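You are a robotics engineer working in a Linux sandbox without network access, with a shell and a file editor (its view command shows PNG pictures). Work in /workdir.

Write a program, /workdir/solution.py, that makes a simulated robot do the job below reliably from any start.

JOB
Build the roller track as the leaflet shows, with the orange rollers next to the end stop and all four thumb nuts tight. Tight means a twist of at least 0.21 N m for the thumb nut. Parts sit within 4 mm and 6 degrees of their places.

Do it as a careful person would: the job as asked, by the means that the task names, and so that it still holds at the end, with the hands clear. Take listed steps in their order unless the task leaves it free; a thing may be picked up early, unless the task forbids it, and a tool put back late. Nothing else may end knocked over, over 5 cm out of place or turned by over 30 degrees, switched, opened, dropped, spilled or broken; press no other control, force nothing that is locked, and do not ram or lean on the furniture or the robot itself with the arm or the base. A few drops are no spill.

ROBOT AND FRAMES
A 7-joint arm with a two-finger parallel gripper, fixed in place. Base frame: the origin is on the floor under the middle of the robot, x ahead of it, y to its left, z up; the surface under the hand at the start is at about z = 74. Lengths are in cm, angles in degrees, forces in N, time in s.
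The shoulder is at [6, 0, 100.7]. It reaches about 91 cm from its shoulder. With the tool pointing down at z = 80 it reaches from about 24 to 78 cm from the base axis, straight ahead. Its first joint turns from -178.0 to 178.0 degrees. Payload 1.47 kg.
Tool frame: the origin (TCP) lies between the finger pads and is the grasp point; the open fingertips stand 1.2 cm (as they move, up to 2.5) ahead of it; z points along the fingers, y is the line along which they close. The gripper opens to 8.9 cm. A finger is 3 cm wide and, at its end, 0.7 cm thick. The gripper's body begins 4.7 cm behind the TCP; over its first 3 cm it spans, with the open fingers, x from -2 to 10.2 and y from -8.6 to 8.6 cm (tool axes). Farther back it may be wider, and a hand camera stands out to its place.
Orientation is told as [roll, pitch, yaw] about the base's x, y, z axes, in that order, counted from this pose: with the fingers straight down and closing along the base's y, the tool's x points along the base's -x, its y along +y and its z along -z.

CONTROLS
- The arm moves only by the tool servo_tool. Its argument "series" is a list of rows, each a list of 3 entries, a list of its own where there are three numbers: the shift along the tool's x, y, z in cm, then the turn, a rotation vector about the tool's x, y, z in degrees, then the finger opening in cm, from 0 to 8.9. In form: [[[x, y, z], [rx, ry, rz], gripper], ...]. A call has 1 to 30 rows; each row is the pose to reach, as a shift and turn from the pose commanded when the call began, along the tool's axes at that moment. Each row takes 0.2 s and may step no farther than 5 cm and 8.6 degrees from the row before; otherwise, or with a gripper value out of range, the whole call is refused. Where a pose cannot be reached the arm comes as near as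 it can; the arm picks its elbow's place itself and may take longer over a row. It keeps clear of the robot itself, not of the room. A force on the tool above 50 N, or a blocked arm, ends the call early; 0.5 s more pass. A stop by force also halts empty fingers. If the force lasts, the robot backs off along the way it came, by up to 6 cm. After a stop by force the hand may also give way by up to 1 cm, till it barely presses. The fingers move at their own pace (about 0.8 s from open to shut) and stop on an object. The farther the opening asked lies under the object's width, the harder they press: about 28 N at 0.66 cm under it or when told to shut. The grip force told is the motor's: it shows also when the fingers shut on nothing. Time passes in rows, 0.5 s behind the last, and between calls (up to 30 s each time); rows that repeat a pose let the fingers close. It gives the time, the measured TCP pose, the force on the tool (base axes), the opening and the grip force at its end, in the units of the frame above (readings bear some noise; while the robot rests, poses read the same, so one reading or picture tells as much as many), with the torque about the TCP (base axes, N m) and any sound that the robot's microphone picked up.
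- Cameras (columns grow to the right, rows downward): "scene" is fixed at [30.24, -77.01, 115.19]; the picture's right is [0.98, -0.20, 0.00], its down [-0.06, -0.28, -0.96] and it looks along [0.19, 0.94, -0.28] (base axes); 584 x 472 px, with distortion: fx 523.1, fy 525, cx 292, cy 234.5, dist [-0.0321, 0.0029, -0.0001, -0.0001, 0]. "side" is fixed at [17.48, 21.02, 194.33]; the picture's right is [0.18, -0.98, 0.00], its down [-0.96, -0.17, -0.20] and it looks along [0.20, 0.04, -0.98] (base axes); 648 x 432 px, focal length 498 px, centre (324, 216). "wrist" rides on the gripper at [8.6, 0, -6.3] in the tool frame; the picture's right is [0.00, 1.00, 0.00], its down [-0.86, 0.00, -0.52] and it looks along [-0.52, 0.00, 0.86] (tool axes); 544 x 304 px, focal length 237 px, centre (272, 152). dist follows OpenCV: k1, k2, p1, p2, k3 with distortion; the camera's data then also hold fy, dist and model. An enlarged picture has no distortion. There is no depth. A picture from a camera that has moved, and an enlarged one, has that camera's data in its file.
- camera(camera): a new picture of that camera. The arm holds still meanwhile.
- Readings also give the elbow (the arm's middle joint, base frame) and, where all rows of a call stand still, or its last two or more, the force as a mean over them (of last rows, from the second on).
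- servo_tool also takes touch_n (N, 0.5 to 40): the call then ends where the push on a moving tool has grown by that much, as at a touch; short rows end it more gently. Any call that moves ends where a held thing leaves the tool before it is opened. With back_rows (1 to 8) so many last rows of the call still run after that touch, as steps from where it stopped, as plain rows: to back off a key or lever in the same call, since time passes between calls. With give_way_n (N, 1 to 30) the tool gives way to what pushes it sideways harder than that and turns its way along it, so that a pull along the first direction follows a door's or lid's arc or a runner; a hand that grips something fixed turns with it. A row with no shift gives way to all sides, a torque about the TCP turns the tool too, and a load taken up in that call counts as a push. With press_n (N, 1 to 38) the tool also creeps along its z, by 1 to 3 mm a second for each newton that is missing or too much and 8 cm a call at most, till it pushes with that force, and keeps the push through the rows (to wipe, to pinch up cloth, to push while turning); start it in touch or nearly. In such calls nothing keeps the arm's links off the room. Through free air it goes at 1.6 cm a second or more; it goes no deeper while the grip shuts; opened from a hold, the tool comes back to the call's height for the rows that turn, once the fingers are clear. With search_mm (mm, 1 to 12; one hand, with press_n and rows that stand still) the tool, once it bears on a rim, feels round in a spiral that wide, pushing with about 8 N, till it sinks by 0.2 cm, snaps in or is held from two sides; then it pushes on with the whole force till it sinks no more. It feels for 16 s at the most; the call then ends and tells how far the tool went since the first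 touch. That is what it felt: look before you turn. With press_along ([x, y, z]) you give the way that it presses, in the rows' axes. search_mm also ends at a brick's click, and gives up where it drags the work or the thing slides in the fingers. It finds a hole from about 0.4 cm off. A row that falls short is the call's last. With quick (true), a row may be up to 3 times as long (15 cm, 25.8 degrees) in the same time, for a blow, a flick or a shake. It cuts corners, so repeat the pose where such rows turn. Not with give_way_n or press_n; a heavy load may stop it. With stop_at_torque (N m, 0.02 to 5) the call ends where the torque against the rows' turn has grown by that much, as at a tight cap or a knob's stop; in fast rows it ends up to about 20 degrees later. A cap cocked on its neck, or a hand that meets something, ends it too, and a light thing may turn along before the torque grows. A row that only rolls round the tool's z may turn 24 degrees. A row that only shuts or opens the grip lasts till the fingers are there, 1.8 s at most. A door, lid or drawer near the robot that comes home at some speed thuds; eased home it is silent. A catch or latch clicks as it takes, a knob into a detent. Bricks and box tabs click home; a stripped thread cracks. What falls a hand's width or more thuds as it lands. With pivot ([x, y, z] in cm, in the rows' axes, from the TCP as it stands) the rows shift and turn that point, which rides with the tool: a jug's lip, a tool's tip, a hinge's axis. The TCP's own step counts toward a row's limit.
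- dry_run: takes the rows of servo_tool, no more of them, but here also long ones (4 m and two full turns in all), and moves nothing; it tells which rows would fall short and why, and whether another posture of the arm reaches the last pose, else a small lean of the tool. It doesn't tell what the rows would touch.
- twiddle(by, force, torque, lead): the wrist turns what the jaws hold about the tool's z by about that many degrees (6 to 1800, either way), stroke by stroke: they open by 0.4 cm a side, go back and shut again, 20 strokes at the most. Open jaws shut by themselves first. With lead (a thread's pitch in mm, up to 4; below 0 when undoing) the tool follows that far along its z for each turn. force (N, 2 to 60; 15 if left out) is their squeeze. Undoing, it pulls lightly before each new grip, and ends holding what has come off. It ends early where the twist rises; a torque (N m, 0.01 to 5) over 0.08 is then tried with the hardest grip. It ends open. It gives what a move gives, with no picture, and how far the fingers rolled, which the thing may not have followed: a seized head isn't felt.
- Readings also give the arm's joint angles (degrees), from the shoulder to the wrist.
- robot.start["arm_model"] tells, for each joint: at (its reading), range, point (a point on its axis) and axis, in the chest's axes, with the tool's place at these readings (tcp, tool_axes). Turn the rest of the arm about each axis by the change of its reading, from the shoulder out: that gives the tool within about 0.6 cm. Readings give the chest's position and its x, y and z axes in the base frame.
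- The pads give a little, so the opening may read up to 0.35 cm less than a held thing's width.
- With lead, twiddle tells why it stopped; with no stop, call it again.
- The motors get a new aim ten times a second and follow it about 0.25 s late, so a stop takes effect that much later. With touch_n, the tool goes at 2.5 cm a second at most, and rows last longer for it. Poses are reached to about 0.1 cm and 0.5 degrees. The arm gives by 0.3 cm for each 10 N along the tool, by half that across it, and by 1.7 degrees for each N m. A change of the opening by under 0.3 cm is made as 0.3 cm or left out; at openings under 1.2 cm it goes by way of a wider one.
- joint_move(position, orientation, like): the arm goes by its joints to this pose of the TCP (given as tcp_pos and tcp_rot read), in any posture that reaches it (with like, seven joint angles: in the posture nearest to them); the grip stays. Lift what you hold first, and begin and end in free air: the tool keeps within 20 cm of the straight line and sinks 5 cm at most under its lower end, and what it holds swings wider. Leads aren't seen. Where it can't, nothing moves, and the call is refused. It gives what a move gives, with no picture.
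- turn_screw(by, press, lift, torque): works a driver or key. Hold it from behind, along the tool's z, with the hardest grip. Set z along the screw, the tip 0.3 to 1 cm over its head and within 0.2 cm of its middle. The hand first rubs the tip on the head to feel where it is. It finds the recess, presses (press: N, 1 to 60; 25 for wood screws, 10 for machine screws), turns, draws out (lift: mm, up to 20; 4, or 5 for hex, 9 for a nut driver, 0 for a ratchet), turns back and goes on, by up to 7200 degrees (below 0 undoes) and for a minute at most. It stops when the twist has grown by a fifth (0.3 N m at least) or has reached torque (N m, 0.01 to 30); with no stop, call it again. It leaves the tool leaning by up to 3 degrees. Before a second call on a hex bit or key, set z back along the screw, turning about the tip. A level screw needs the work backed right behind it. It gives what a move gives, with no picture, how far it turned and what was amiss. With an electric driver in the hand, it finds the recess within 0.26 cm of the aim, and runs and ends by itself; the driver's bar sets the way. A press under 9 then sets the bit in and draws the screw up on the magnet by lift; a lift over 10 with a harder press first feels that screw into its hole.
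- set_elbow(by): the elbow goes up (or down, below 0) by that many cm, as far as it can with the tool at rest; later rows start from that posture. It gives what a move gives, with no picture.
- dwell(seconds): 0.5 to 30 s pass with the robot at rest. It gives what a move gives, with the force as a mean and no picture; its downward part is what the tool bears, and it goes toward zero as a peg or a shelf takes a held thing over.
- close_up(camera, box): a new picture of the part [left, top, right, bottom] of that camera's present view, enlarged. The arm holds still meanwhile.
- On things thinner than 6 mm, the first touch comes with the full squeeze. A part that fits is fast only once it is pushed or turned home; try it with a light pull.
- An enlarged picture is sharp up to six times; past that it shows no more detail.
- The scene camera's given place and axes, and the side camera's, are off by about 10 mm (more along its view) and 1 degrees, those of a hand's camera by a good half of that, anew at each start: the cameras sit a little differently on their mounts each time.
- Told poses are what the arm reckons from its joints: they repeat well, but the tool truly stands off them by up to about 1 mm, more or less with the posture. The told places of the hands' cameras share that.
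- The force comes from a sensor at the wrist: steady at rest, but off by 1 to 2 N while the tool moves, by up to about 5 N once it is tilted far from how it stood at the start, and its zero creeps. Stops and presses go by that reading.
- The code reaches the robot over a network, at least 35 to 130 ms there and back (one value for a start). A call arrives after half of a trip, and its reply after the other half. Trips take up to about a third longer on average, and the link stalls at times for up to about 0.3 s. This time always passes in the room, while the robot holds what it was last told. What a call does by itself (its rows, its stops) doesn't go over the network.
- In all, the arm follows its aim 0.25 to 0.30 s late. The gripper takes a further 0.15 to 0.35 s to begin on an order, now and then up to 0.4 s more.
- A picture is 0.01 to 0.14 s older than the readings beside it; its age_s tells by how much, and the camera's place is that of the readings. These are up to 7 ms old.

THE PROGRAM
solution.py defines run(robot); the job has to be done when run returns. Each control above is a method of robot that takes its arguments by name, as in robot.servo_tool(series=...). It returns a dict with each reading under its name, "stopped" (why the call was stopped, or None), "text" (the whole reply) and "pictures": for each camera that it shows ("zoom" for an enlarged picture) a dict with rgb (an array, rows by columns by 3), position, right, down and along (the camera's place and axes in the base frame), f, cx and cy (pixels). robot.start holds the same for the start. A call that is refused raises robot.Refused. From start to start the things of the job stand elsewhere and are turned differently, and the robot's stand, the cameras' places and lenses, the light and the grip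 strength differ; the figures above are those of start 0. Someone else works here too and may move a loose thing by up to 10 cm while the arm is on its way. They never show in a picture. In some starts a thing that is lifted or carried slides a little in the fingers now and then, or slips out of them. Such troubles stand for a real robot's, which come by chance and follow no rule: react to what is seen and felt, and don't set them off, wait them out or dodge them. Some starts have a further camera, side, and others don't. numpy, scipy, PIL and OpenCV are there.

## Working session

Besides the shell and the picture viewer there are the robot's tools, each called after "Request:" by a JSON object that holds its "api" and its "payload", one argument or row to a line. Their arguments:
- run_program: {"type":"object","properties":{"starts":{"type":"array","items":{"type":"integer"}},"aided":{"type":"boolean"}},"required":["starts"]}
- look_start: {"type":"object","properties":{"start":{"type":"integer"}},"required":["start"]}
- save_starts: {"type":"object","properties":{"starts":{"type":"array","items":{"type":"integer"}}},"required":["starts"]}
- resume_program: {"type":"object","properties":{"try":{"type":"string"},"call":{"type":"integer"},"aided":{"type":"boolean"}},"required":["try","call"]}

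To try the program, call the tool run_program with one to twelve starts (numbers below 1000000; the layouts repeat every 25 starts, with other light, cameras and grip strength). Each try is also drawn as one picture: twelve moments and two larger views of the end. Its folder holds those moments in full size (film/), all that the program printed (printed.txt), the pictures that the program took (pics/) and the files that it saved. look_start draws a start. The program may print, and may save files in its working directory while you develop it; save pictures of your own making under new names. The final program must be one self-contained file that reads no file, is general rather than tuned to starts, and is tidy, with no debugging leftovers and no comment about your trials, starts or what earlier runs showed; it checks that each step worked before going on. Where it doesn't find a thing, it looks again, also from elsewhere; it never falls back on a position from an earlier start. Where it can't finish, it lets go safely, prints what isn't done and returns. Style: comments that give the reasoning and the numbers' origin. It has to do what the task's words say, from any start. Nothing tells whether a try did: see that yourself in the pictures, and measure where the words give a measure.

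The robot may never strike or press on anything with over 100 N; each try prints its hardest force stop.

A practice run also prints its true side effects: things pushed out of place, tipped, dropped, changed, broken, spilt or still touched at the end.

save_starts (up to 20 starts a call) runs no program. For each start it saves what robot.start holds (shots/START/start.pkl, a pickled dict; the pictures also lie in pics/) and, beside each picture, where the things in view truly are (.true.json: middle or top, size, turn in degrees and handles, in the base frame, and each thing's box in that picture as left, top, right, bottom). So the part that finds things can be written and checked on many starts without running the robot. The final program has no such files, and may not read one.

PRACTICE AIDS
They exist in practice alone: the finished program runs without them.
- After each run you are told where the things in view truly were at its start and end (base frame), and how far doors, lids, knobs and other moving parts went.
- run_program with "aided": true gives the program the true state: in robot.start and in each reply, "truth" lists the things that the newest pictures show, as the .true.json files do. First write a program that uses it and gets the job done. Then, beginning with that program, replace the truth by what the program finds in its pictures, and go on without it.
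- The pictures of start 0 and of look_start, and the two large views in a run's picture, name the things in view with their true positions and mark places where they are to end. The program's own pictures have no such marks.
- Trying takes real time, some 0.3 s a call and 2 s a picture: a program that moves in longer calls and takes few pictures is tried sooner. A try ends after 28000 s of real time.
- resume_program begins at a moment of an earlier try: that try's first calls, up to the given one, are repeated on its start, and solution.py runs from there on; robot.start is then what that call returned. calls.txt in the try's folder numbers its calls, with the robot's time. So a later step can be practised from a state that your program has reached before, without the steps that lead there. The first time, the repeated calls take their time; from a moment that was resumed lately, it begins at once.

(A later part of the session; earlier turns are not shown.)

View /workdir/tmp/g.png

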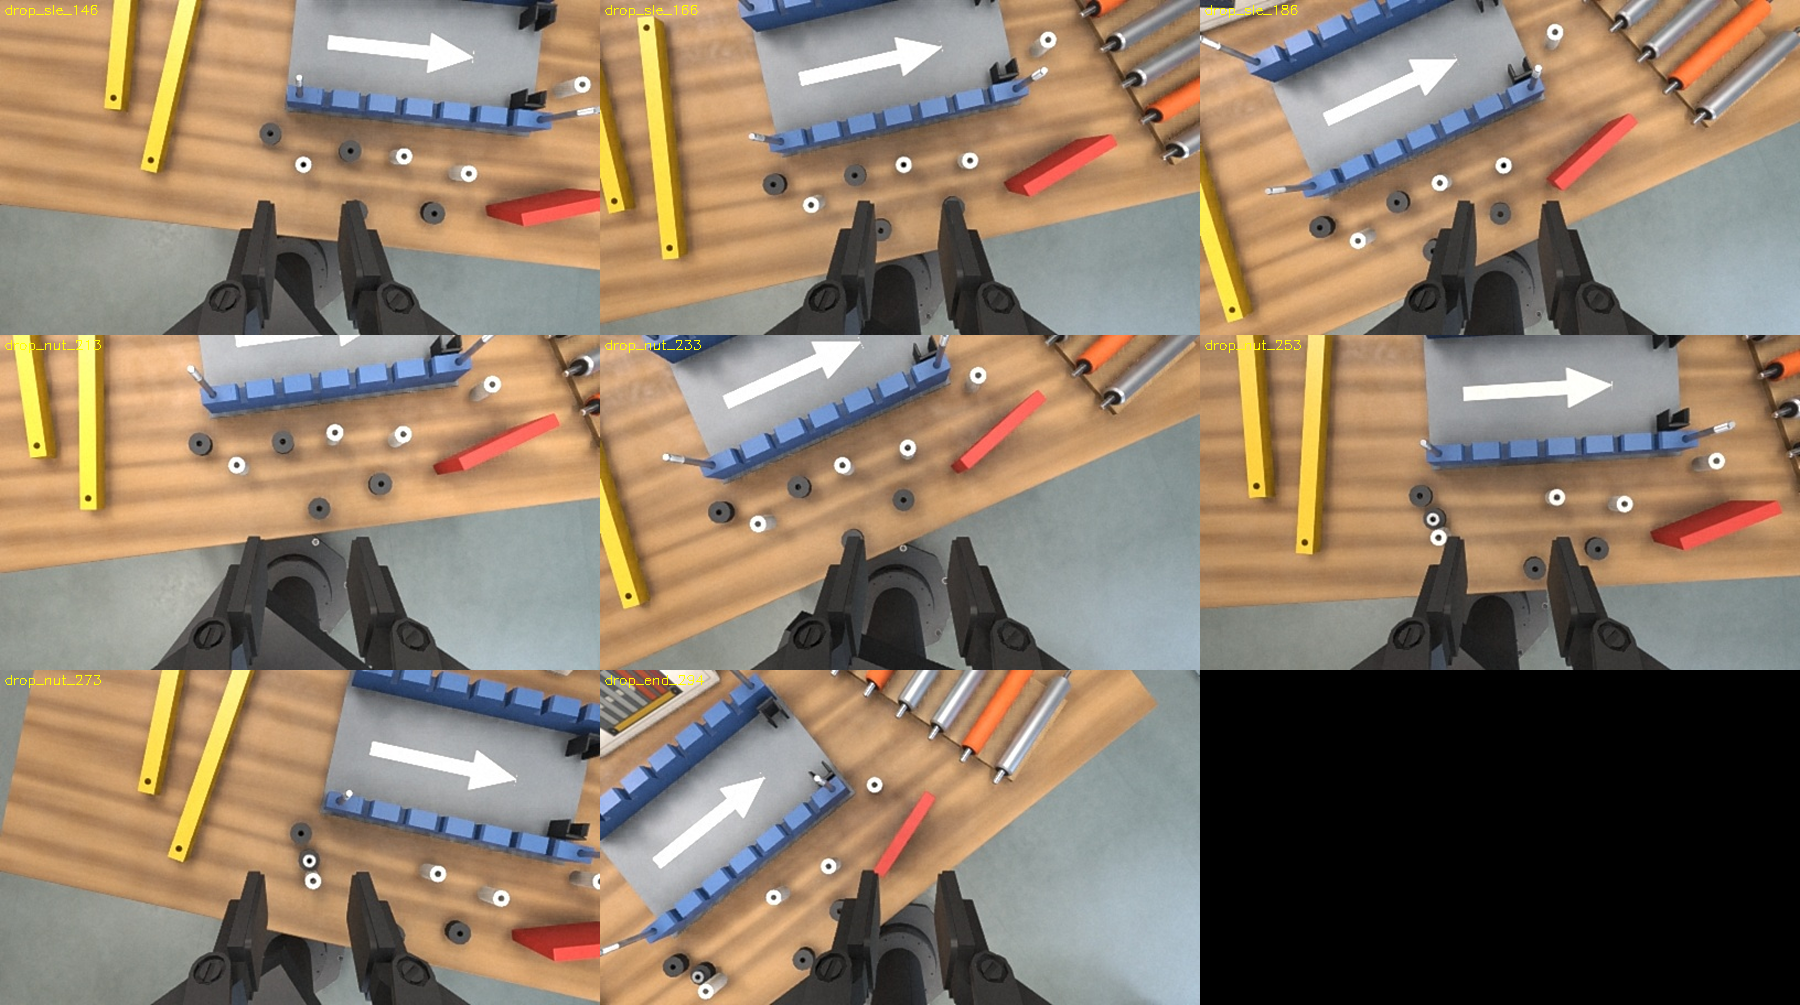

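```bash
cd /workdir && ls src tmp | head -100 && wc -l src/*.py && cat mk.sh && cat src/a_geom.py src/b_parts.py
```

```text
src:
a_geom.py
b_parts.py
c_vision.py
d_arm.py
e_bench.py
f_plan.py
g_job.py

tmp:
ba.py
ba2.py
ba_lin.py
col.py
dev.py
e1.py
e2.py
e_job0.py
ed.py
g.png
g2.png
grid.py
lib.py
m_scene.png
m_side.png
m_wrist.png
mont.py
o1.txt
o2.txt
p.sh
parts0.pkl
parts1.pkl
parts10.pkl
parts11.pkl
parts2.pkl
parts3.pkl
parts4.pkl
parts5.pkl
parts6.pkl
parts7.pkl
parts8.pkl
parts9.pkl
rect.py
rect2.py
rep.py
show.py
src_030
sum.py
t1.py
t10.py
t11.py
t12.py
t13.py
t14.py
t2.py
t20.py
t21.py
t22.py
t23.py
t24.py
t25.py
t26.py
t27.py
t28.py
t29.py
t3.py
t30.py
t31.py
t32.py
t33.py
t34.py
t35.py
t4.py
t5.py
t6.py
t7.py
t8.py
t9.py
tr.py
v0.py
vis0.py
x0.py
x1.py
x2.py
x3.py
x4.py
x5.npy
x5.py
x6.py
x7.py
x8.py
x9.py
xlib.py
  126 src/a_geom.py
  185 src/b_parts.py
  292 src/c_vision.py
  192 src/d_arm.py
  163 src/e_bench.py
  167 src/f_plan.py
  382 src/g_job.py
 1507 total
#!/bin/bash
# usage: mk.sh [experiment]  - builds solution.py, with the harness if an experiment is named
cd /workdir
if [ -n "$1" ]; then cat src/[a-y]_*.py tmp/dev.py tmp/$1.py > solution.py; else cat src/[a-z]_*.py > solution.py; fi
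python3 -m py_compile solution.py && rm -rf __pycache__
"""Builds the roller track in the leaflet's order: rails, steel rollers, orange rollers,
end stop, sleeves, guide bars, thumb nuts.

Everything is measured with the wrist camera.  Its mount is first calibrated on the base
plate; then each part is found by colour, located by fitting its edges, measured again in
the fingers just before it goes in, and checked by touch and by sight once it is in.
Lengths are in cm, angles in degrees, forces in N, torques in N m.
"""
import itertools

import cv2
import numpy as np
from scipy.ndimage import gaussian_filter1d
from scipy.optimize import least_squares
from scipy.spatial.transform import Rotation

X, Y, Z = np.eye(3)
inv = np.linalg.inv
norm = np.linalg.norm


class Trouble(Exception):
    """A step went wrong in a way that a fresh look and another go may mend."""


# ---------------------------------------------------------------- poses (4 x 4 matrices)

def rot(vector):
    return Rotation.from_rotvec(np.array(vector, float), degrees=True).as_matrix()


def rotvec(matrix):
    return Rotation.from_matrix(matrix).as_rotvec(degrees=True)


def frame(place=(0, 0, 0), axes=np.eye(3)):
    pose = np.eye(4)
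    pose[:3, :3], pose[:3, 3] = axes, place
    return pose


def shifted(pose, by):
    return frame(pose[:3, 3] + by, pose[:3, :3])


def turned(pose, vector, pivot):
    turn = rot(vector)
    return frame(pivot - turn @ pivot, turn) @ pose


def apply(pose, points):
    return np.asarray(points, float) @ pose[:3, :3].T + pose[:3, 3]


def unit(vectors):
    return vectors / np.maximum(norm(vectors, axis=-1, keepdims=True), 1e-9)


def wrap(angle):
    return (angle + 180) % 360 - 180


def bearing(vector):
    return np.degrees(np.arctan2(vector[1], vector[0]))


def angle_between(a, b):
    return np.degrees(np.arccos(np.clip(unit(a) @ unit(b), -1, 1)))


def gap(a, b):
    """Distance and angle between two poses."""
    return norm(a[:3, 3] - b[:3, 3]), norm(rotvec(a[:3, :3].T @ b[:3, :3]))


def tool_axes(heading, pitch=0.0, roll=0.0):
    """Fingers down and the camera's side towards `heading`; pitch swings the fingers
    towards that side, roll swings them to its left."""
    return rot(Z * heading) @ rot(X * roll) @ rot(-Y * pitch) @ np.diag([1.0, -1, -1])


# ---------------------------------------------------------------- boxes: (pose, half sizes)

def box(x0, x1, y0, y1, z0, z1):
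    low, high = np.array([x0, y0, z0], float), np.array([x1, y1, z1], float)
    return frame((low + high) / 2), abs(high - low) / 2


def placed(pose, boxes):
    return [(pose @ own, half) for own, half in boxes]


def skin(boxes, step=0.7):
    """Points all over the faces of the boxes."""
    points = []
    for pose, half in boxes:
        grid = np.meshgrid(*[np.linspace(-h, h, int(np.ceil(2 * h / step)) + 1) for h in half])
        grid = np.stack(grid, -1).reshape(-1, 3)
        points.append(apply(pose, grid[(abs(grid) > half - 1e-6).any(1)]))
    return np.vstack(points)


def clearances(points, boxes, enough=1.0):
    """The least distance from the points to each box (below 0 inside), up to `enough`."""
    result = np.full(len(boxes), enough)
    low, high = points.min(0) - enough, points.max(0) + enough
    for k, (pose, half) in enumerate(boxes):
        extent = abs(pose[:3, :3]) @ half
        if (pose[:3, 3] + extent > low).all() and (pose[:3, 3] - extent < high).all():
            near = points[points[:, 2] < pose[2, 3] + extent[2] + enough]
            out = abs((near - pose[:3, 3]) @ pose[:3, :3]) - half
            result[k] = (norm(np.maximum(out, 0), axis=1) + np.minimum(out.max(1), 0)).min(initial=enough)
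    return result


def hidden(points, eye, boxes):
    """Which of the points have one of the boxes between them and the eye."""
    result = np.zeros(len(points), bool)
    for pose, half in boxes:
        start = (eye - pose[:3, 3]) @ pose[:3, :3]
        way = (points - eye) @ pose[:3, :3] + 1e-12
        a, b = (-half - start) / way, (half - start) / way
        enter, leave = np.minimum(a, b).max(1), np.maximum(a, b).min(1)
        result |= (enter < leave) & (enter < 0.995) & (leave > 0)
    return result


# ---------------------------------------------------------------- the kit and the hand
# All sizes are the kit's own, measured in enlarged pictures.  A part's frame has its origin
# in the part's middle, x along a long part and z up.  The plate's frame lies in the middle
# of its top face, with x along the arrow.

PLATE_THICKNESS = 0.8
STUD_X, STUD_Y, STUD_HEIGHT = 15.0, 8.5, 9.9
STUDS = [(x, y) for y in (STUD_Y, -STUD_Y) for x in (-STUD_X, STUD_X)]
SLOTS = 4.6 * (np.arange(6) - 2.5)
RAIL_HEIGHT, SLEEVE_HEIGHT, BAR_HEIGHT, NUT_HEIGHT, STOP_HEIGHT = 3.6, 3.0, 1.6, 1.6, 6.2
ROLLER_RADIUS, ROLLER_AXIS_HEIGHT = 1.35, 2.7
TRAY_THICKNESS = 0.8
LEAN = rot(-X * 30)  # of the leaflet, which stands behind the plate
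ARROW = [(-12, -0.9), (2, -0.9), (2, -2.7), (8, 0), (2, 2.7), (2, 0.9), (-12, 0.9)]


class Shape:
    """The edges by which a thing is located, as sample points with their tangents and the
    normals of the two faces that meet there."""

    def __init__(self, half, core, shiny=False):
        self.half, self.shiny = np.array(half, float), shiny
        self.core = [(frame(), np.array(core, float))]  # solid: it hides the edges behind it
        self.samples = np.zeros((0, 4, 3))
        self.cylinders = []

    def add(self, *columns):
        self.samples = np.concatenate([self.samples, np.stack(np.broadcast_arrays(*columns), 1)])

    def line(self, a, b, face, other, count=None):
        a, b = np.array(a, float), np.array(b, float)
        share = np.linspace(0.15, 0.85, count or int(np.clip(norm(b - a), 6, 24)))
        self.add(a + share[:, None] * (b - a), unit(b - a), face, other)

    def circle(self, middle, face, radius, rim=False, count=24):
        """A circle on a face: a hole's mouth, or with `rim` the end of a cylinder."""
        angle = np.linspace(0, 2 * np.pi, count, endpoint=False)[:, None]
        out = np.cos(angle) * Y + np.sin(angle) * np.cross(face, Y)
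        self.add(middle + radius * out, np.cross(face, out), face, out if rim else face)

    def block(self, middle=(0, 0, 0), top=True):
        for along in range(3):
            for i, j in itertools.product((-1, 1), repeat=2):
                face, other = i * np.eye(3)[along - 1], j * np.eye(3)[along - 2]
                if top or max(face[2], other[2]) < 1:
                    centre, way = middle + (face + other) * self.half, np.eye(3)[along] * self.half
                    self.line(centre - way, centre + way, face, other)

    def cylinder(self, a, b, radius, count):
        self.cylinders.append((np.array(a, float), np.array(b, float), radius, count))

    def include(self, other, pose):
        point, *directions = other.samples.transpose(1, 0, 2)
        self.add(apply(pose, point), *(np.array(directions) @ pose[:3, :3].T))
        self.cylinders += [(apply(pose, a), apply(pose, b), *rest) for a, b, *rest in other.cylinders]
        self.core += placed(pose, other.core)

    def edges(self, pose, eye, screens):
        """Points and tangents of the edges that the eye sees, in the thing's own frame."""
        own_eye = apply(inv(pose), eye)
        point, tangent, face, other = self.samples.transpose(1, 0, 2)
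        sight = unit(own_eye - point)
        facing = np.maximum((face * sight).sum(1), (other * sight).sum(1)) > 0.03
        points, tangents = [point[facing]], [tangent[facing]]
        for a, b, radius, count in self.cylinders:  # a cylinder's outline depends on the eye
            axis = unit(b - a)
            across = own_eye - a - (own_eye - a) @ axis * axis
            if norm(across) > 1.5 * radius:
                sine = radius / norm(across)
                for side in (-1, 1):
                    out = sine * unit(across) + side * np.sqrt(1 - sine ** 2) * np.cross(axis, unit(across))
                    points.append(a + np.linspace(0.1, 0.9, count)[:, None] * (b - a) + radius * out)
                    tangents.append(np.tile(axis, (count, 1)))
        points, tangents = np.vstack(points), np.vstack(tangents)
        seen = ~hidden(apply(pose, points), eye, list(screens) + placed(pose, self.core))
        return points[seen], tangents[seen]


def plate_shape():
    shape = Shape((17, 10, PLATE_THICKNESS / 2), (0, 0, 0))
    shape.block(middle=-Z * PLATE_THICKNESS / 2)
    for a, b in zip(ARROW, ARROW[1:] + ARROW[:1]):
        shape.line((*a, 0.02), (*b, 0.02), Z, Z, count=20)
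    for x, y in STUDS:
        shape.cylinder((x, y, 0), (x, y, STUD_HEIGHT), 0.4, 12)
    return shape


def leaflet_shape():
    """The foot of the leaflet, which is 42 wide, and the lower part of its sides."""
    shape, face = Shape((21, 0, 0), (0, 0, 0)), LEAN @ -Y
    shape.line(-28 * X, 28 * X, face, face, count=40)  # its samples span the middle 70 %
    for end in (21 * X, -21 * X):
        shape.line(end, end + LEAN @ Z * 9, face, face, count=20)
    return shape


def rail_shape():
    top = RAIL_HEIGHT / 2
    shape = Shape((16.5, 1.0, top), (16.4, 0.9, top - 0.1))
    shape.block(top=False)
    # The top is a row of teeth; with its chamfers a slot is 1.4 wide.
    for a, b in zip([-16.5, *(SLOTS + 0.7)], [*(SLOTS - 0.7), 16.5]):
        for side in (-1, 1):
            shape.line((a, side, top), (b, side, top), Z, side * Y)
        for x in (a, b):
            shape.line((x, -1, top), (x, 1, top), Z, Z)
    for x, face in itertools.product((-STUD_X, STUD_X), (Z, -Z)):
        shape.circle(x * X + top * face, face, 0.46)
    return shape


def bar_shape():
    shape = Shape((16.5, 1.1, BAR_HEIGHT / 2), (16.4, 1.0, 0.7))
    shape.block()
    for x, face in itertools.product((-STUD_X, STUD_X), (Z, -Z)):
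        shape.circle(x * X + BAR_HEIGHT / 2 * face, face, 0.46)
    return shape


def stop_shape():
    shape = Shape((6.0, 0.8, STOP_HEIGHT / 2), (5.9, 0.7, 3.0))
    shape.block()
    return shape


def roller_shape(shiny=False):
    """Bright steel mirrors the wood along its outline, so on the bench it looks slimmer."""
    shape = Shape((9.3, ROLLER_RADIUS, ROLLER_RADIUS), (7.2, 0.9, 0.9), shiny)
    mirrored = 0.1 * shiny
    shape.cylinder(-7.1 * X, 7.1 * X, 1.39 - mirrored, 16)
    for end in (X, -X):
        shape.circle(7.1 * end, end, 1.39, rim=True)
        shape.circle(7.3 * end, end, 1.1, rim=True)  # the chamfer ends at the black bearing
        shape.cylinder(7.5 * end, 9.2 * end, 0.4 - mirrored, 8)  # the axle
        shape.circle(9.3 * end, end, 0.4 - mirrored, rim=True, count=12)
    return shape


def ring_shape(radius, height, bore, collar=0.0):
    """A sleeve, or a nut's head, which stands on a narrow collar."""
    shape = Shape((radius, radius, height / 2), (0.65 * radius, 0.65 * radius, height / 2 - collar - 0.1))
    top, bottom = Z * height / 2, Z * (collar - height / 2)
    shape.cylinder(bottom, top, radius, 8)
    for middle, face in ((top, Z), (bottom, -Z)):
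        shape.circle(middle, face, radius, rim=True, count=36)
        shape.circle(middle, face, bore)
    return shape


PLATE, LEAFLET, STEEL_ON_WOOD = plate_shape(), leaflet_shape(), roller_shape(shiny=True)
SHAPES = {'rail': rail_shape(), 'steel roller': roller_shape(), 'orange roller': roller_shape(),
          'end stop': stop_shape(), 'sleeve': ring_shape(1.0, SLEEVE_HEIGHT, 0.44),
          'bar': bar_shape(), 'nut': ring_shape(1.48, NUT_HEIGHT, 0.42, 0.5)}
COUNTS = {'rail': 2, 'steel roller': 4, 'orange roller': 2, 'end stop': 1, 'sleeve': 4,
          'bar': 2, 'nut': 4}
RINGS = ('sleeve', 'nut')
ROLLERS = ('steel roller', 'orange roller')


def fingertip(opening):
    """How far the tips stand ahead of the TCP: the fingers swing on links 5.5 long."""
    return np.sqrt(5.5 ** 2 - (opening / 2 - 0.9) ** 2) - 3.0


def finger_boxes(opening):
    tip, boxes = fingertip(opening), []
    for side in (-1, 1):
        pad = side * opening / 2
        boxes += [box(-1.6, 1.6, pad, pad + side * 0.7, tip - 0.9, tip),
                  box(-1.6, 1.6, pad, pad + side * 1.35, tip - 4.0, tip - 0.9),
                  box(-1.6, 1.6, pad, pad + side * 2.3, tip - 5.0, tip - 4.0),
                  box(-1.2, 1.2, pad, pad + side * 3.6, tip - 6.0, tip - 5.0),
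                  box(-1.0, 1.0, pad, pad + side * 5.1, tip - 9.0, tip - 6.0)]
    return boxes


HAND = [box(-2.7, 2.7, -5.2, 5.2, -8.0, -4.7), box(-3.8, 3.8, -5.2, 5.2, -15.0, -8.0),
        box(7.5, 11.8, -1.5, 1.5, -10.8, -5.8),  # the camera
        box(3.0, 8.6, -0.7, 0.7, -13.0, -8.5),  # its stalk
        box(-6.0, -3.0, -2.5, 2.5, -12.5, -8.2),  # the box on the other side
        box(-5.0, 5.0, -5.0, 5.0, -28.0, -15.0)]  # the wrist

HAND_SKIN = skin(HAND, 1.2)
```

```bash
cd /workdir && cat src/c_vision.py
```

```text
# ---------------------------------------------------------------- seeing

class View:
    """An enlarged wrist picture (these have no distortion) and where it was taken."""

    def __init__(self, picture, mount, tool_to_camera, opening):
        self.rgb = picture['rgb'].astype(np.float32)
        self.size = np.array(self.rgb.shape[1::-1])
        self.focal = picture['f']
        self.centre = np.array([picture['cx'], picture['cy']]) - 0.5  # told from the pixel's corner
        self.told = camera_pose(picture)
        self.tool = self.told @ inv(tool_to_camera)
        self.fingers = placed(self.tool, finger_boxes(opening))
        self.correct(mount)

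    def correct(self, mount):
        self.pose = self.told @ mount
        self.eye = self.pose[:3, 3]

    def project(self, points):
        local = (points - self.eye) @ self.pose[:3, :3]
        return self.centre + self.focal * local[..., :2] / np.maximum(local[..., 2:], 0.1)

    def inside(self, pixels, margin=0):
        return ((pixels > margin) & (pixels < self.size - 1 - margin)).all(-1)

    def shows(self, points, screens=()):
        return self.inside(self.project(points), 8) & ~hidden(points, self.eye, self.fingers + list(screens))

    def edges(self, shape, pose, screens):
        """The shape's edge points in this picture: in its own frame, in pixels, the
        normals in the picture and the pixels per cm there."""
        own, tangents = shape.edges(pose, self.eye, self.fingers + list(screens))
        points = apply(pose, own)
        pixels = self.project(points)
        way = unit(self.project(apply(pose, own + 0.01 * tangents)) - pixels)
        scale = self.focal / np.maximum((points - self.eye) @ self.pose[:3, 2], 0.1)
        keep = self.inside(pixels, 4)
        return own[keep], pixels[keep], way[keep, ::-1] * [1, -1], scale[keep]

    def layers(self, shape):
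        """The picture in which a shape's edges are sought.  Bright steel has strong highlights
        and a faint outline, but it stands out from the wood by having no tint."""
        if not shape.shiny:
            return self.rgb
        tint = (self.rgb[..., 0] - self.rgb[..., 2]) / (self.rgb.max(2) + 20)
        return np.dstack([0.5 * self.rgb, 300 * tint]).astype(np.float32)

    def nearest_edges(self, layers, pixels, normals, span):
        """The sharpest change of colour along each normal, nearer ones preferred, and
        whether it stands out from the grain (about 1 level a pixel)."""
        steps = np.arange(-span - 2, span + 2.1, 0.5)
        at = (pixels[:, None] + steps[:, None] * normals[:, None]).astype(np.float32)
        along = (normals[:, None, ::-1] * [1, -1]).astype(np.float32)
        profile = sum(cv2.remap(layers, at + k * along, None, cv2.INTER_LINEAR,
                                borderMode=cv2.BORDER_REPLICATE) for k in (-1.5, 0, 1.5)) / 3
        slope = 2 * norm(gaussian_filter1d(profile, 2, axis=1, order=1, mode='nearest'), axis=2)
        peak = (slope >= np.roll(slope, 1, 1)) & (slope > np.roll(slope, -1, 1)) & (abs(steps) <= span)
        merit = peak * np.sqrt(slope) * np.exp(-(steps / span) ** 2)
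        best, row = np.clip(merit.argmax(1), 1, len(steps) - 2), np.arange(len(pixels))
        a, b, c = slope[row, best - 1], slope[row, best], slope[row, best + 1]
        offset = steps[best] + 0.25 * np.clip((a - c) / np.minimum(a - 2 * b + c, -1e-6), -1, 1)
        return pixels + offset[:, None] * normals, peak[row, best] & (b > 2.5)


def camera_pose(picture):
    axes = np.array([picture['right'], picture['down'], picture['along']], float).T
    return frame(picture['position'], Rotation.from_matrix(axes).as_matrix())


class Matches:
    """Edge points of a shape paired with the edges found near them in one view."""

    def __init__(self, view, shape, pose, span, screens=()):
        own, pixels, normals, scale = view.edges(shape, pose, screens)
        self.view, self.expected, found = view, len(own), np.zeros(len(own), bool)
        if len(own):
            pixels, found = view.nearest_edges(view.layers(shape), pixels, normals, max(2.5, span * np.median(scale)))
        self.own, self.pixels, self.normals, self.scale = own[found], pixels[found], normals[found], scale[found]

    def misses(self, pose):
        """How far, in cm, the model's edges lie from those found."""
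        return ((self.view.project(apply(pose, self.own)) - self.pixels) * self.normals).sum(1) / self.scale


def varied(pose, axes, change):
    """The pose after a shift along and a turn about the given axes (six numbers)."""
    return frame(pose[:3, 3] + axes @ change[:3], rot(axes @ change[3:]) @ pose[:3, :3])


def search(shape, pose, views, spans, axes=np.eye(3), screens=(), step=0.12):
    """The pose on a grid (within +-spans) whose edges lie best on the pictures' edges."""
    lever = np.radians(max(shape.half.max() * 0.7, 2.0))
    counts = np.ceil(np.array(spans) * np.repeat([1, lever], 3) / step).astype(int)
    ranges = [np.linspace(-s, s, 2 * n + 1) for s, n in zip(spans, counts)]
    shifts, turns = (np.array(list(itertools.product(*r))) for r in (ranges[:3], ranges[3:]))
    score = np.zeros((len(turns), len(shifts)))
    for view in views:
        own, _, normals, scale = view.edges(shape, pose, screens)
        if len(own) < 5:
            continue
        shrink = min(1.0, 1.5 / (step * np.median(scale)))  # a grid step becomes 1.5 pixels
        small = cv2.resize(view.layers(shape), None, fx=shrink, fy=shrink, interpolation=cv2.INTER_AREA)
        small = cv2.GaussianBlur(small, (0, 0), 0.7)
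        dx, dy = (cv2.Sobel(small, -1, *order) / 8 for order in ((1, 0), (0, 1)))
        # Edge strength across 12 directions, levelled so that a faint edge counts too.
        strength = np.stack([norm(dx * np.cos(a) + dy * np.sin(a), axis=2) for a in np.arange(12) * np.pi / 12])
        strength = np.pad(strength / (strength + 8), ((0, 0), (1, 1), (1, 1)), constant_values=0.2)
        direction = np.round(np.arctan2(normals[:, 1], normals[:, 0]) * 12 / np.pi).astype(int) % 12
        for k, turn in enumerate(turns):
            points = apply(varied(pose, axes, np.r_[0, 0, 0, turn]), own) + (shifts @ axes.T)[:, None]
            at = np.clip((view.project(points) + 0.5) * shrink + 1, 0, np.array(strength.shape[:0:-1]) - 1).astype(int)
            score[k] += strength[direction, at[..., 1], at[..., 0]].sum(1)
    # Where the pictures cannot tell, the pose stays as it was.
    score *= 1 - 0.01 * norm(shifts, axis=1) - 0.01 * lever * norm(turns, axis=1)[:, None]
    if not score.any():
        return pose
    k, j = np.unravel_index(score.argmax(), score.shape)
    return varied(pose, axes, np.r_[shifts[j], turns[k]])


def refine(shape, pose, views, leeway, axes=np.eye(3), screens=()):
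    """Fits the edges to a fraction of a pixel.  `leeway` tells how far each of the six
    freedoms may plausibly be off (0: not at all).  Gives the pose and the share of its
    edge points that were found where it puts them."""
    leeway, first = np.array(leeway, float), pose
    free = np.eye(6)[leeway > 0] * leeway
    change, blur = np.zeros(len(free)), 0.09 if shape.shiny else 0.04
    for span in np.array([0.16, 0.08, 0.03]) + blur:
        matches = [Matches(view, shape, pose, span, screens) for view in views]

        def misses(values):
            trial = varied(first, axes, values @ free)
            return np.concatenate([m.misses(trial) for m in matches] + [0.03 * values])

        change = least_squares(misses, change, loss='cauchy', f_scale=span / 3, max_nfev=15).x
        pose = varied(first, axes, change @ free)
    good = sum((abs(m.misses(pose)) < np.maximum(blur, 0.9 / m.scale)).sum() for m in matches)
    return pose, good / max(sum(m.expected for m in matches), 25)


def reconcile(sightings, plate):
    """A first guess at the plate and the mount, from where each view saw the plate."""
    marks = skin([box(-15, 15, -8, 8, 0, 1)], 15)

    def unpack(values):
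        return varied(plate, np.eye(3), np.r_[values[6:9], 0, 0, values[9]]), frame(values[:3], rot(values[3:6]))

    def misses(values):
        trial, mount = unpack(values)
        return np.concatenate([apply(told @ mount @ seen - trial, marks).ravel() for told, seen in sightings]
                              + [0.03 * values[:6]])

    return unpack(least_squares(misses, np.zeros(10), loss='soft_l1', f_scale=0.05).x)


def calibrate(views, plate, mount):
    """Solves for the camera's true mount and the level plate's pose together."""
    def unpack(values):
        new_mount = mount @ frame(values[:3], rot(values[3:6]))
        for view in views:
            view.correct(new_mount)
        return varied(plate, np.eye(3), np.r_[values[6:9], 0, 0, values[9]]), new_mount

    def misses(values):
        trial = unpack(values)[0]
        return np.concatenate([m.misses(trial) for m in matches] + [0.03 * values[:6]])

    unpack(np.zeros(10))
    for span in (0.3, 0.15, 0.08):
        matches = [Matches(view, PLATE, plate, span) for view in views]
        solution = least_squares(misses, np.zeros(10), loss='cauchy', f_scale=span / 3, max_nfev=20)
        plate, mount = unpack(solution.x)
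    return plate, mount, np.median(abs(solution.fun))


def colour_mask(view, name):
    """Where the picture has a part's colour.  Hue and saturation hold in light and shade;
    the wood lies at hue 25 to 30 with a saturation of 0.4 to 0.5."""
    hue, saturation, value = cv2.split(cv2.cvtColor(cv2.GaussianBlur(view.rgb, (0, 0), 0.8) / 255, cv2.COLOR_RGB2HSV))
    wood = (abs(hue - 28) < 10) & (abs(saturation - 0.46) < 0.15)
    bright = value / (np.median(value[wood]) if wood.mean() > 0.03 else 0.5)
    masks = {'rail': (abs(hue - 220) < 20) & (saturation > 0.3),
             'bar': (abs(hue - 46) < 10) & (saturation > 0.55),
             'orange roller': (abs(hue - 15.5) < 5.5) & (saturation > 0.63),
             'end stop': (abs(wrap(hue + 1)) < 10) & (saturation > 0.45),
             'steel roller': (saturation < 0.27) & (bright > 0.4),
             'sleeve': (saturation < 0.22) & (bright > 1.15),
             'nut': (saturation < 0.27) & (bright < 0.72)}
    return masks[name].astype(np.float32)


CELL = 0.2  # of the maps seen from above


class Map:
    """The views' colour masks laid onto a level plane, as if seen from straight above."""

    def __init__(self, views, low, high):
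        self.views, self.low = views, np.array(low[:2], float)
        self.grid = np.stack(np.meshgrid(*[np.arange(a, b, CELL) for a, b in zip(low[:2], high[:2])]), -1)

    def of(self, name, height):
        points = np.dstack([self.grid, np.full(self.grid.shape[:2], height)])
        total, weights = np.zeros((2, *self.grid.shape[:2]), np.float32)
        for view in self.views:
            pixels = view.project(points)
            weight = view.inside(pixels) * (unit(view.eye - points)[..., 2] ** 6)  # steep views count most
            free = np.ones(view.rgb.shape[:2], np.float32)
            for finger in view.fingers:
                cv2.fillConvexPoly(free, cv2.convexHull(view.project(skin([finger], 9)).astype(np.int32)), 0)
            pixels = pixels.astype(np.float32)
            weight *= cv2.remap(free, pixels, None, cv2.INTER_NEAREST)
            total += weight * cv2.remap(colour_mask(view, name), pixels, None, cv2.INTER_LINEAR)
            weights += weight
        return total / np.maximum(weights, 1e-6)

    def peaks(self, image, length, width, bore, count):
        """Places and headings at which a patch of this size (a ring, given a bore) is
        filled and its surroundings are not."""
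        reach = int(np.hypot(length, width) / 2 / CELL) + 6
        u, v = np.meshgrid(*[np.arange(-reach, reach + 1) * CELL] * 2)
        best, heading = np.full(image.shape, -1.0), np.zeros(image.shape)
        for angle in [0] if bore else np.arange(0, 180, max(2.5, 60 / length)):
            c, s = np.cos(np.radians(angle)), np.sin(np.radians(angle))
            if bore:
                out = np.maximum(np.hypot(u, v) - width / 2, bore - np.hypot(u, v))
            else:
                out = np.maximum(abs(c * u + s * v) - length / 2, abs(c * v - s * u) - width / 2)
            inner, outer = out < -0.1, (out > 0.2) & (out < 0.9)
            score = cv2.filter2D(image, -1, (inner / inner.sum() - outer / outer.sum()).astype(np.float32),
                                 borderType=cv2.BORDER_REPLICATE)
            heading[score > best] = angle
            best = np.maximum(best, score)
        found = []
        while len(found) < count and best.max() > 0.4:
            at = np.unravel_index(best.argmax(), best.shape)
            found.append((self.grid[at], heading[at], best[at]))
            local = (self.grid - self.grid[at]) @ rot(Z * heading[at])[:2, :2]
            best[(abs(local) < [0.9 * length, 0.9 * width]).all(-1)] = -1
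        return found


def find_plate(views, bench):
    """The plate's pose by its white arrow, or None."""
    for view in views:
        plan = Map([view], view.eye - 70, view.eye + 70)
        count, labels = cv2.connectedComponents((plan.of('sleeve', bench + PLATE_THICKNESS) > 0.5).astype(np.uint8))
        for label in np.flatnonzero(abs(np.bincount(labels.ravel()) * CELL ** 2 - 42) < 16):  # the arrow's area
            points = plan.grid[labels == label]
            middle = points.mean(0)
            way = np.linalg.svd(points - middle, full_matrices=False)[2][0]
            along, across = (points - middle) @ way, (points - middle) @ [-way[1], way[0]]
            if abs(np.ptp(along) - 19.5) > 3 or abs(np.ptp(across) - 5.2) > 1.5:
                continue
            way *= np.sign(along[abs(across) > 1.5].mean())  # the barbs lie towards the head
            # The arrow's centre of area lies 1.5 behind the plate's middle.
            pose = frame([*(middle + 1.5 * way), bench + PLATE_THICKNESS], rot(Z * bearing(way)))
            pose, quality = match_plate([view], pose)
            if quality > 0.45:
                return pose
    return None


def match_plate(views, pose):
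    """The plate as these views alone show it, whatever the mount's error."""
    pose = search(PLATE, pose, views, (2.1, 2.1, 1.5, 0, 0, 2), step=0.3)
    pose = search(PLATE, pose, views, (0.3, 0.3, 0.45, 0, 0, 0.6), step=0.15)
    return refine(PLATE, pose, views, (1, 1, 1, 1, 1, 1))


class Part:
    def __init__(self, name, pose):
        self.name, self.pose = name, pose
        self.fitted = False  # whether it is in its place on the track

    @property
    def shape(self):
        return STEEL_ON_WOOD if self.name == 'steel roller' and not self.fitted else SHAPES[self.name]

    @property
    def place(self):
        return self.pose[:3, 3]

    def boxes(self, pose=None):
        if self.name in ROLLERS:  # four slats make an octagon
            own = [(frame(axes=rot(X * 45 * k)), np.array([7.35, 1.3, 0.5])) for k in range(4)]
            own.append(box(-9.3, 9.3, -0.25, 0.25, -0.25, 0.25))
        else:
            own = [(frame(), self.shape.half)]
        return placed(self.pose if pose is None else pose, own)
```

```bash
cd /workdir && cat src/d_arm.py
```

```text
# ---------------------------------------------------------------- moving

class Arm:
    """The arm in base-frame poses.  Rows count from the commanded pose, so that is kept."""

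    def __init__(self, robot):
        self.robot, self.reading = robot, robot.start
        self.model = {key: np.array(value) for key, value in robot.start['arm_model'].items()}
        self.chest = frame(robot.start['chest position'], np.array(robot.start['chest axes']).T)
        self.rest = frame(self.model['tcp'], Rotation.from_matrix(self.model['tool_axes'].T).as_matrix())
        self.shoulder = apply(self.chest, self.model['point'][1])
        self.aim = self.chest @ self.rest
        self.opening = min(8.9, self.width)
        self.tool_to_camera = inv(self.aim) @ camera_pose(robot.start['pictures']['wrist'])
        self.mount = np.eye(4)  # from the camera's told pose to its true one

    @property
    def pose(self):
        turn = Rotation.from_euler('xyz', self.reading['tcp_rot'], degrees=True).as_matrix()
        return frame(self.reading['tcp_pos'], turn @ np.diag([-1.0, 1, -1]))

    @property
    def width(self):
        return self.reading['gripper_width']

    @property
    def force(self):
        return np.array(self.reading['force'])

    @property
    def moment(self):
        return np.array(self.reading['moment'])

    def outward(self, place):
        return bearing(place - self.shoulder)

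    def swing(self, pose):
        """The camera's heading, counted from straight away from the robot.  The last joint
        ends 175 degrees either way from there."""
        return wrap(bearing(pose[:3, 0]) - self.outward(pose[:3, 3]))

    def joints_for(self, pose):
        """Joint angles with the elbow up and over the line to the hand, or None."""
        goal = inv(self.chest) @ pose
        joints = np.array([self.outward(pose[:3, 3]), 20, 0, 90, 0, 65, -self.swing(pose)])
        for _ in range(40):
            chain, axes, pivots = np.eye(4), [], []
            turns = Rotation.from_rotvec(self.model['axis'] * (joints - self.model['at'])[:, None], degrees=True)
            for axis, pivot, turn in zip(self.model['axis'], self.model['point'], turns.as_matrix()):
                axes.append(chain[:3, :3] @ axis)
                pivots.append(apply(chain, pivot))
                chain = chain @ frame(pivot - turn @ pivot, turn)
            tool = chain @ self.rest
            error = np.r_[(goal - tool)[:3, 3] / 30, np.radians(rotvec(goal[:3, :3] @ tool[:3, :3].T))]
            if norm(error) < 1e-3:
                low, high = self.model['range'].T
                return joints if ((joints > low + 5) & (joints < high - 5)).all() else None
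            jacobian = np.c_[np.cross(axes, tool[:3, 3] - pivots) / 30, axes].T
            step = jacobian.T @ np.linalg.solve(jacobian @ jacobian.T + 0.002 * np.eye(6), error)
            joints = joints + np.degrees(step) * min(1, 0.4 / norm(step))
        return None

    def spare(self, pose):
        """How much farther the arm could stretch.  By the arm's model, upper arm and forearm
        make 64.88, and the wrist lies 24.68 up the tool's axis and 7.6 beside it."""
        way = pose[:3, 3] - 24.68 * pose[:3, 2] - self.shoulder
        along = way @ pose[:3, 2]
        return 64.88 - np.hypot(along, np.sqrt(way @ way - along ** 2) - 7.6)

    def reaches(self, pose, spare=1.0):
        """Whether the pose has reach to spare and keeps the wrist bent (straight, it is singular)."""
        if self.spare(pose) < spare or abs(self.swing(pose)) > 140:
            return False
        joints = self.joints_for(pose)
        return joints is not None and joints[5] > 22

    def within(self, pose):
        """The pose, drawn in towards the robot if it is out of reach."""
        while self.spare(pose) < 0.25 and norm((pose[:3, 3] - self.shoulder)[:2]) > 20:
            pose = shifted(pose, -0.1 * rot(Z * self.outward(pose[:3, 3]))[:, 0])
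        return pose

    def between(self, start, end, step):
        """Poses along a straight line; the hand turns the way that its last joint allows."""
        turn = wrap(self.outward(end[:3, 3]) - self.outward(start[:3, 3])) + self.swing(end) - self.swing(start)
        lean = rotvec(start[:3, :3].T @ rot(-Z * turn) @ end[:3, :3])
        way = end[:3, 3] - start[:3, 3]
        count = int(np.ceil(max(norm(way) / step, (abs(turn) + norm(lean)) / min(8.0, 2.5 * step), 1e-6)))
        return [frame(start[:3, 3] + way * k, rot(Z * turn * k) @ start[:3, :3] @ rot(lean * k))
                for k in np.arange(1, count + 1) / count]

    def path(self, goals, step):
        return [pose for a, b in zip([self.aim, *goals], goals) for pose in self.between(a, b, step)]

    def follow(self, poses, **options):
        """Runs through the poses, one a row.  Tells why it stopped early, if it did."""
        while poses:
            rows = []
            for pose in poses[:30]:
                change = inv(self.aim) @ pose
                rows.append([change[:3, 3].tolist(), rotvec(change[:3, :3]).tolist(), float(self.opening)])
                if norm(rows[-1][1]) > 160:
                    break
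            self.reading = self.robot.servo_tool(series=rows, **options)
            if self.reading['stopped']:
                self.aim = self.pose
                return self.reading['stopped']
            self.aim, poses = poses[len(rows) - 1], poses[len(rows):]
        return None

    def move(self, *goals, step=3.5, **options):
        """Through free air and to rest: the last pose is held while the arm catches up."""
        for _ in range(2):
            stopped = self.follow(self.path(goals, step) + [goals[-1]] * 3, **options)
            if stopped:
                raise Trouble(stopped)
            # Stops and presses shift the commanded pose; at rest the readings show where it is.
            distance, angle = gap(self.pose, goals[-1])
            if distance < 0.25 and angle < 1.5:
                error = inv(self.aim) @ self.pose
                self.aim = self.aim @ frame(0.6 * error[:3, 3], rot(0.6 * rotvec(error[:3, :3])))
                return
            self.aim, goals = self.pose, goals[-1:]
        if distance > 0.6 or angle > 3:
            raise Trouble('the arm fell short')

    def feel(self, force, **options):
        """Presses straight down with this force."""
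        down = (-Z @ self.aim[:3, :3]).tolist()
        stopped = self.follow([self.aim] * 5, press_n=force, press_along=down, **options)
        self.aim = self.pose
        return stopped

    def grip(self, opening):
        self.opening = opening
        self.follow([self.aim] * 4)

    def let_go(self, opening):
        """Opens the fingers and backs them off along their length."""
        self.grip(min(opening, 8.9))
        self.move(*[self.within(self.aim @ frame(-back * Z)) for back in (2, 4)], step=1.5)

    @property
    def twist(self):
        """How far the upper arm is turned from its plain posture.  Rows let this creep, until
        the arm would meet the body or a joint its end."""
        return abs(self.reading['joint angles'][2])

    def raise_elbow(self):
        if self.twist > 25:
            self.reading = self.robot.set_elbow(by=30)

    def unwind(self, pose):
        """To a pose high in free air, with the joints in their plain posture."""
        turn = Rotation.from_matrix(pose[:3, :3] @ np.diag([-1.0, 1, -1])).as_euler('xyz', degrees=True)
        self.reading = self.robot.joint_move(position=pose[:3, 3].tolist(), orientation=turn.tolist(),
                                             like=self.joints_for(pose).tolist())
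        self.aim = pose
        self.move(pose)

    def facing(self, target, distance, swing=0, pitch=31):
        """A tool pose from which the camera looks at the target (at pitch 31, straight down).
        Where that is out of reach, the hand leans outwards or inwards as far as it has to."""
        away = self.outward(target)
        for lean in sorted(range(-60, 61, 4), key=abs):
            axes = rot(-lean * rot(Z * away)[:, 1]) @ tool_axes(away + swing, pitch)
            pose = frame(target - axes @ (self.tool_to_camera[:3, 3] + distance * self.tool_to_camera[:3, 2]), axes)
            if self.reaches(pose):
                return pose
        raise Trouble('no viewpoint within reach')

    def picture(self, left, top, right, bottom):
        reply = self.robot.close_up(camera='wrist', box=[float(v) for v in (left, top, right, bottom)])
        return View(reply['pictures']['zoom'], self.mount, self.tool_to_camera, self.width)

    def overview(self, tiles=1):
        """All that the camera sees; in more tiles it shows more detail."""
        size = np.array(self.robot.start['pictures']['wrist']['rgb'].shape[1::-1])
        tile = size * min(1, 1.04 / tiles)  # tiles overlap a little
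        corners = itertools.product(*np.linspace((0, 0), size - tile, tiles).T)
        return [self.picture(*corner, *(corner + tile)) for corner in corners]

    def close_up(self, boxes):
        """A picture just large enough for as much of the boxes as is in sight."""
        whole = View(self.robot.start['pictures']['wrist'], self.mount, self.tool_to_camera, self.width)
        whole.told = self.pose @ self.tool_to_camera
        whole.correct(self.mount)
        pixels = np.clip(whole.project(skin(boxes, 3)), 0, whole.size)
        half = whole.size * np.clip((np.ptp(pixels, axis=0) / whole.size).max() + 0.03, 1 / 5, 1) / 2
        middle = np.clip((pixels.min(0) + pixels.max(0)) / 2, half, whole.size - half)
        return self.picture(*(middle - half), *(middle + half))
```

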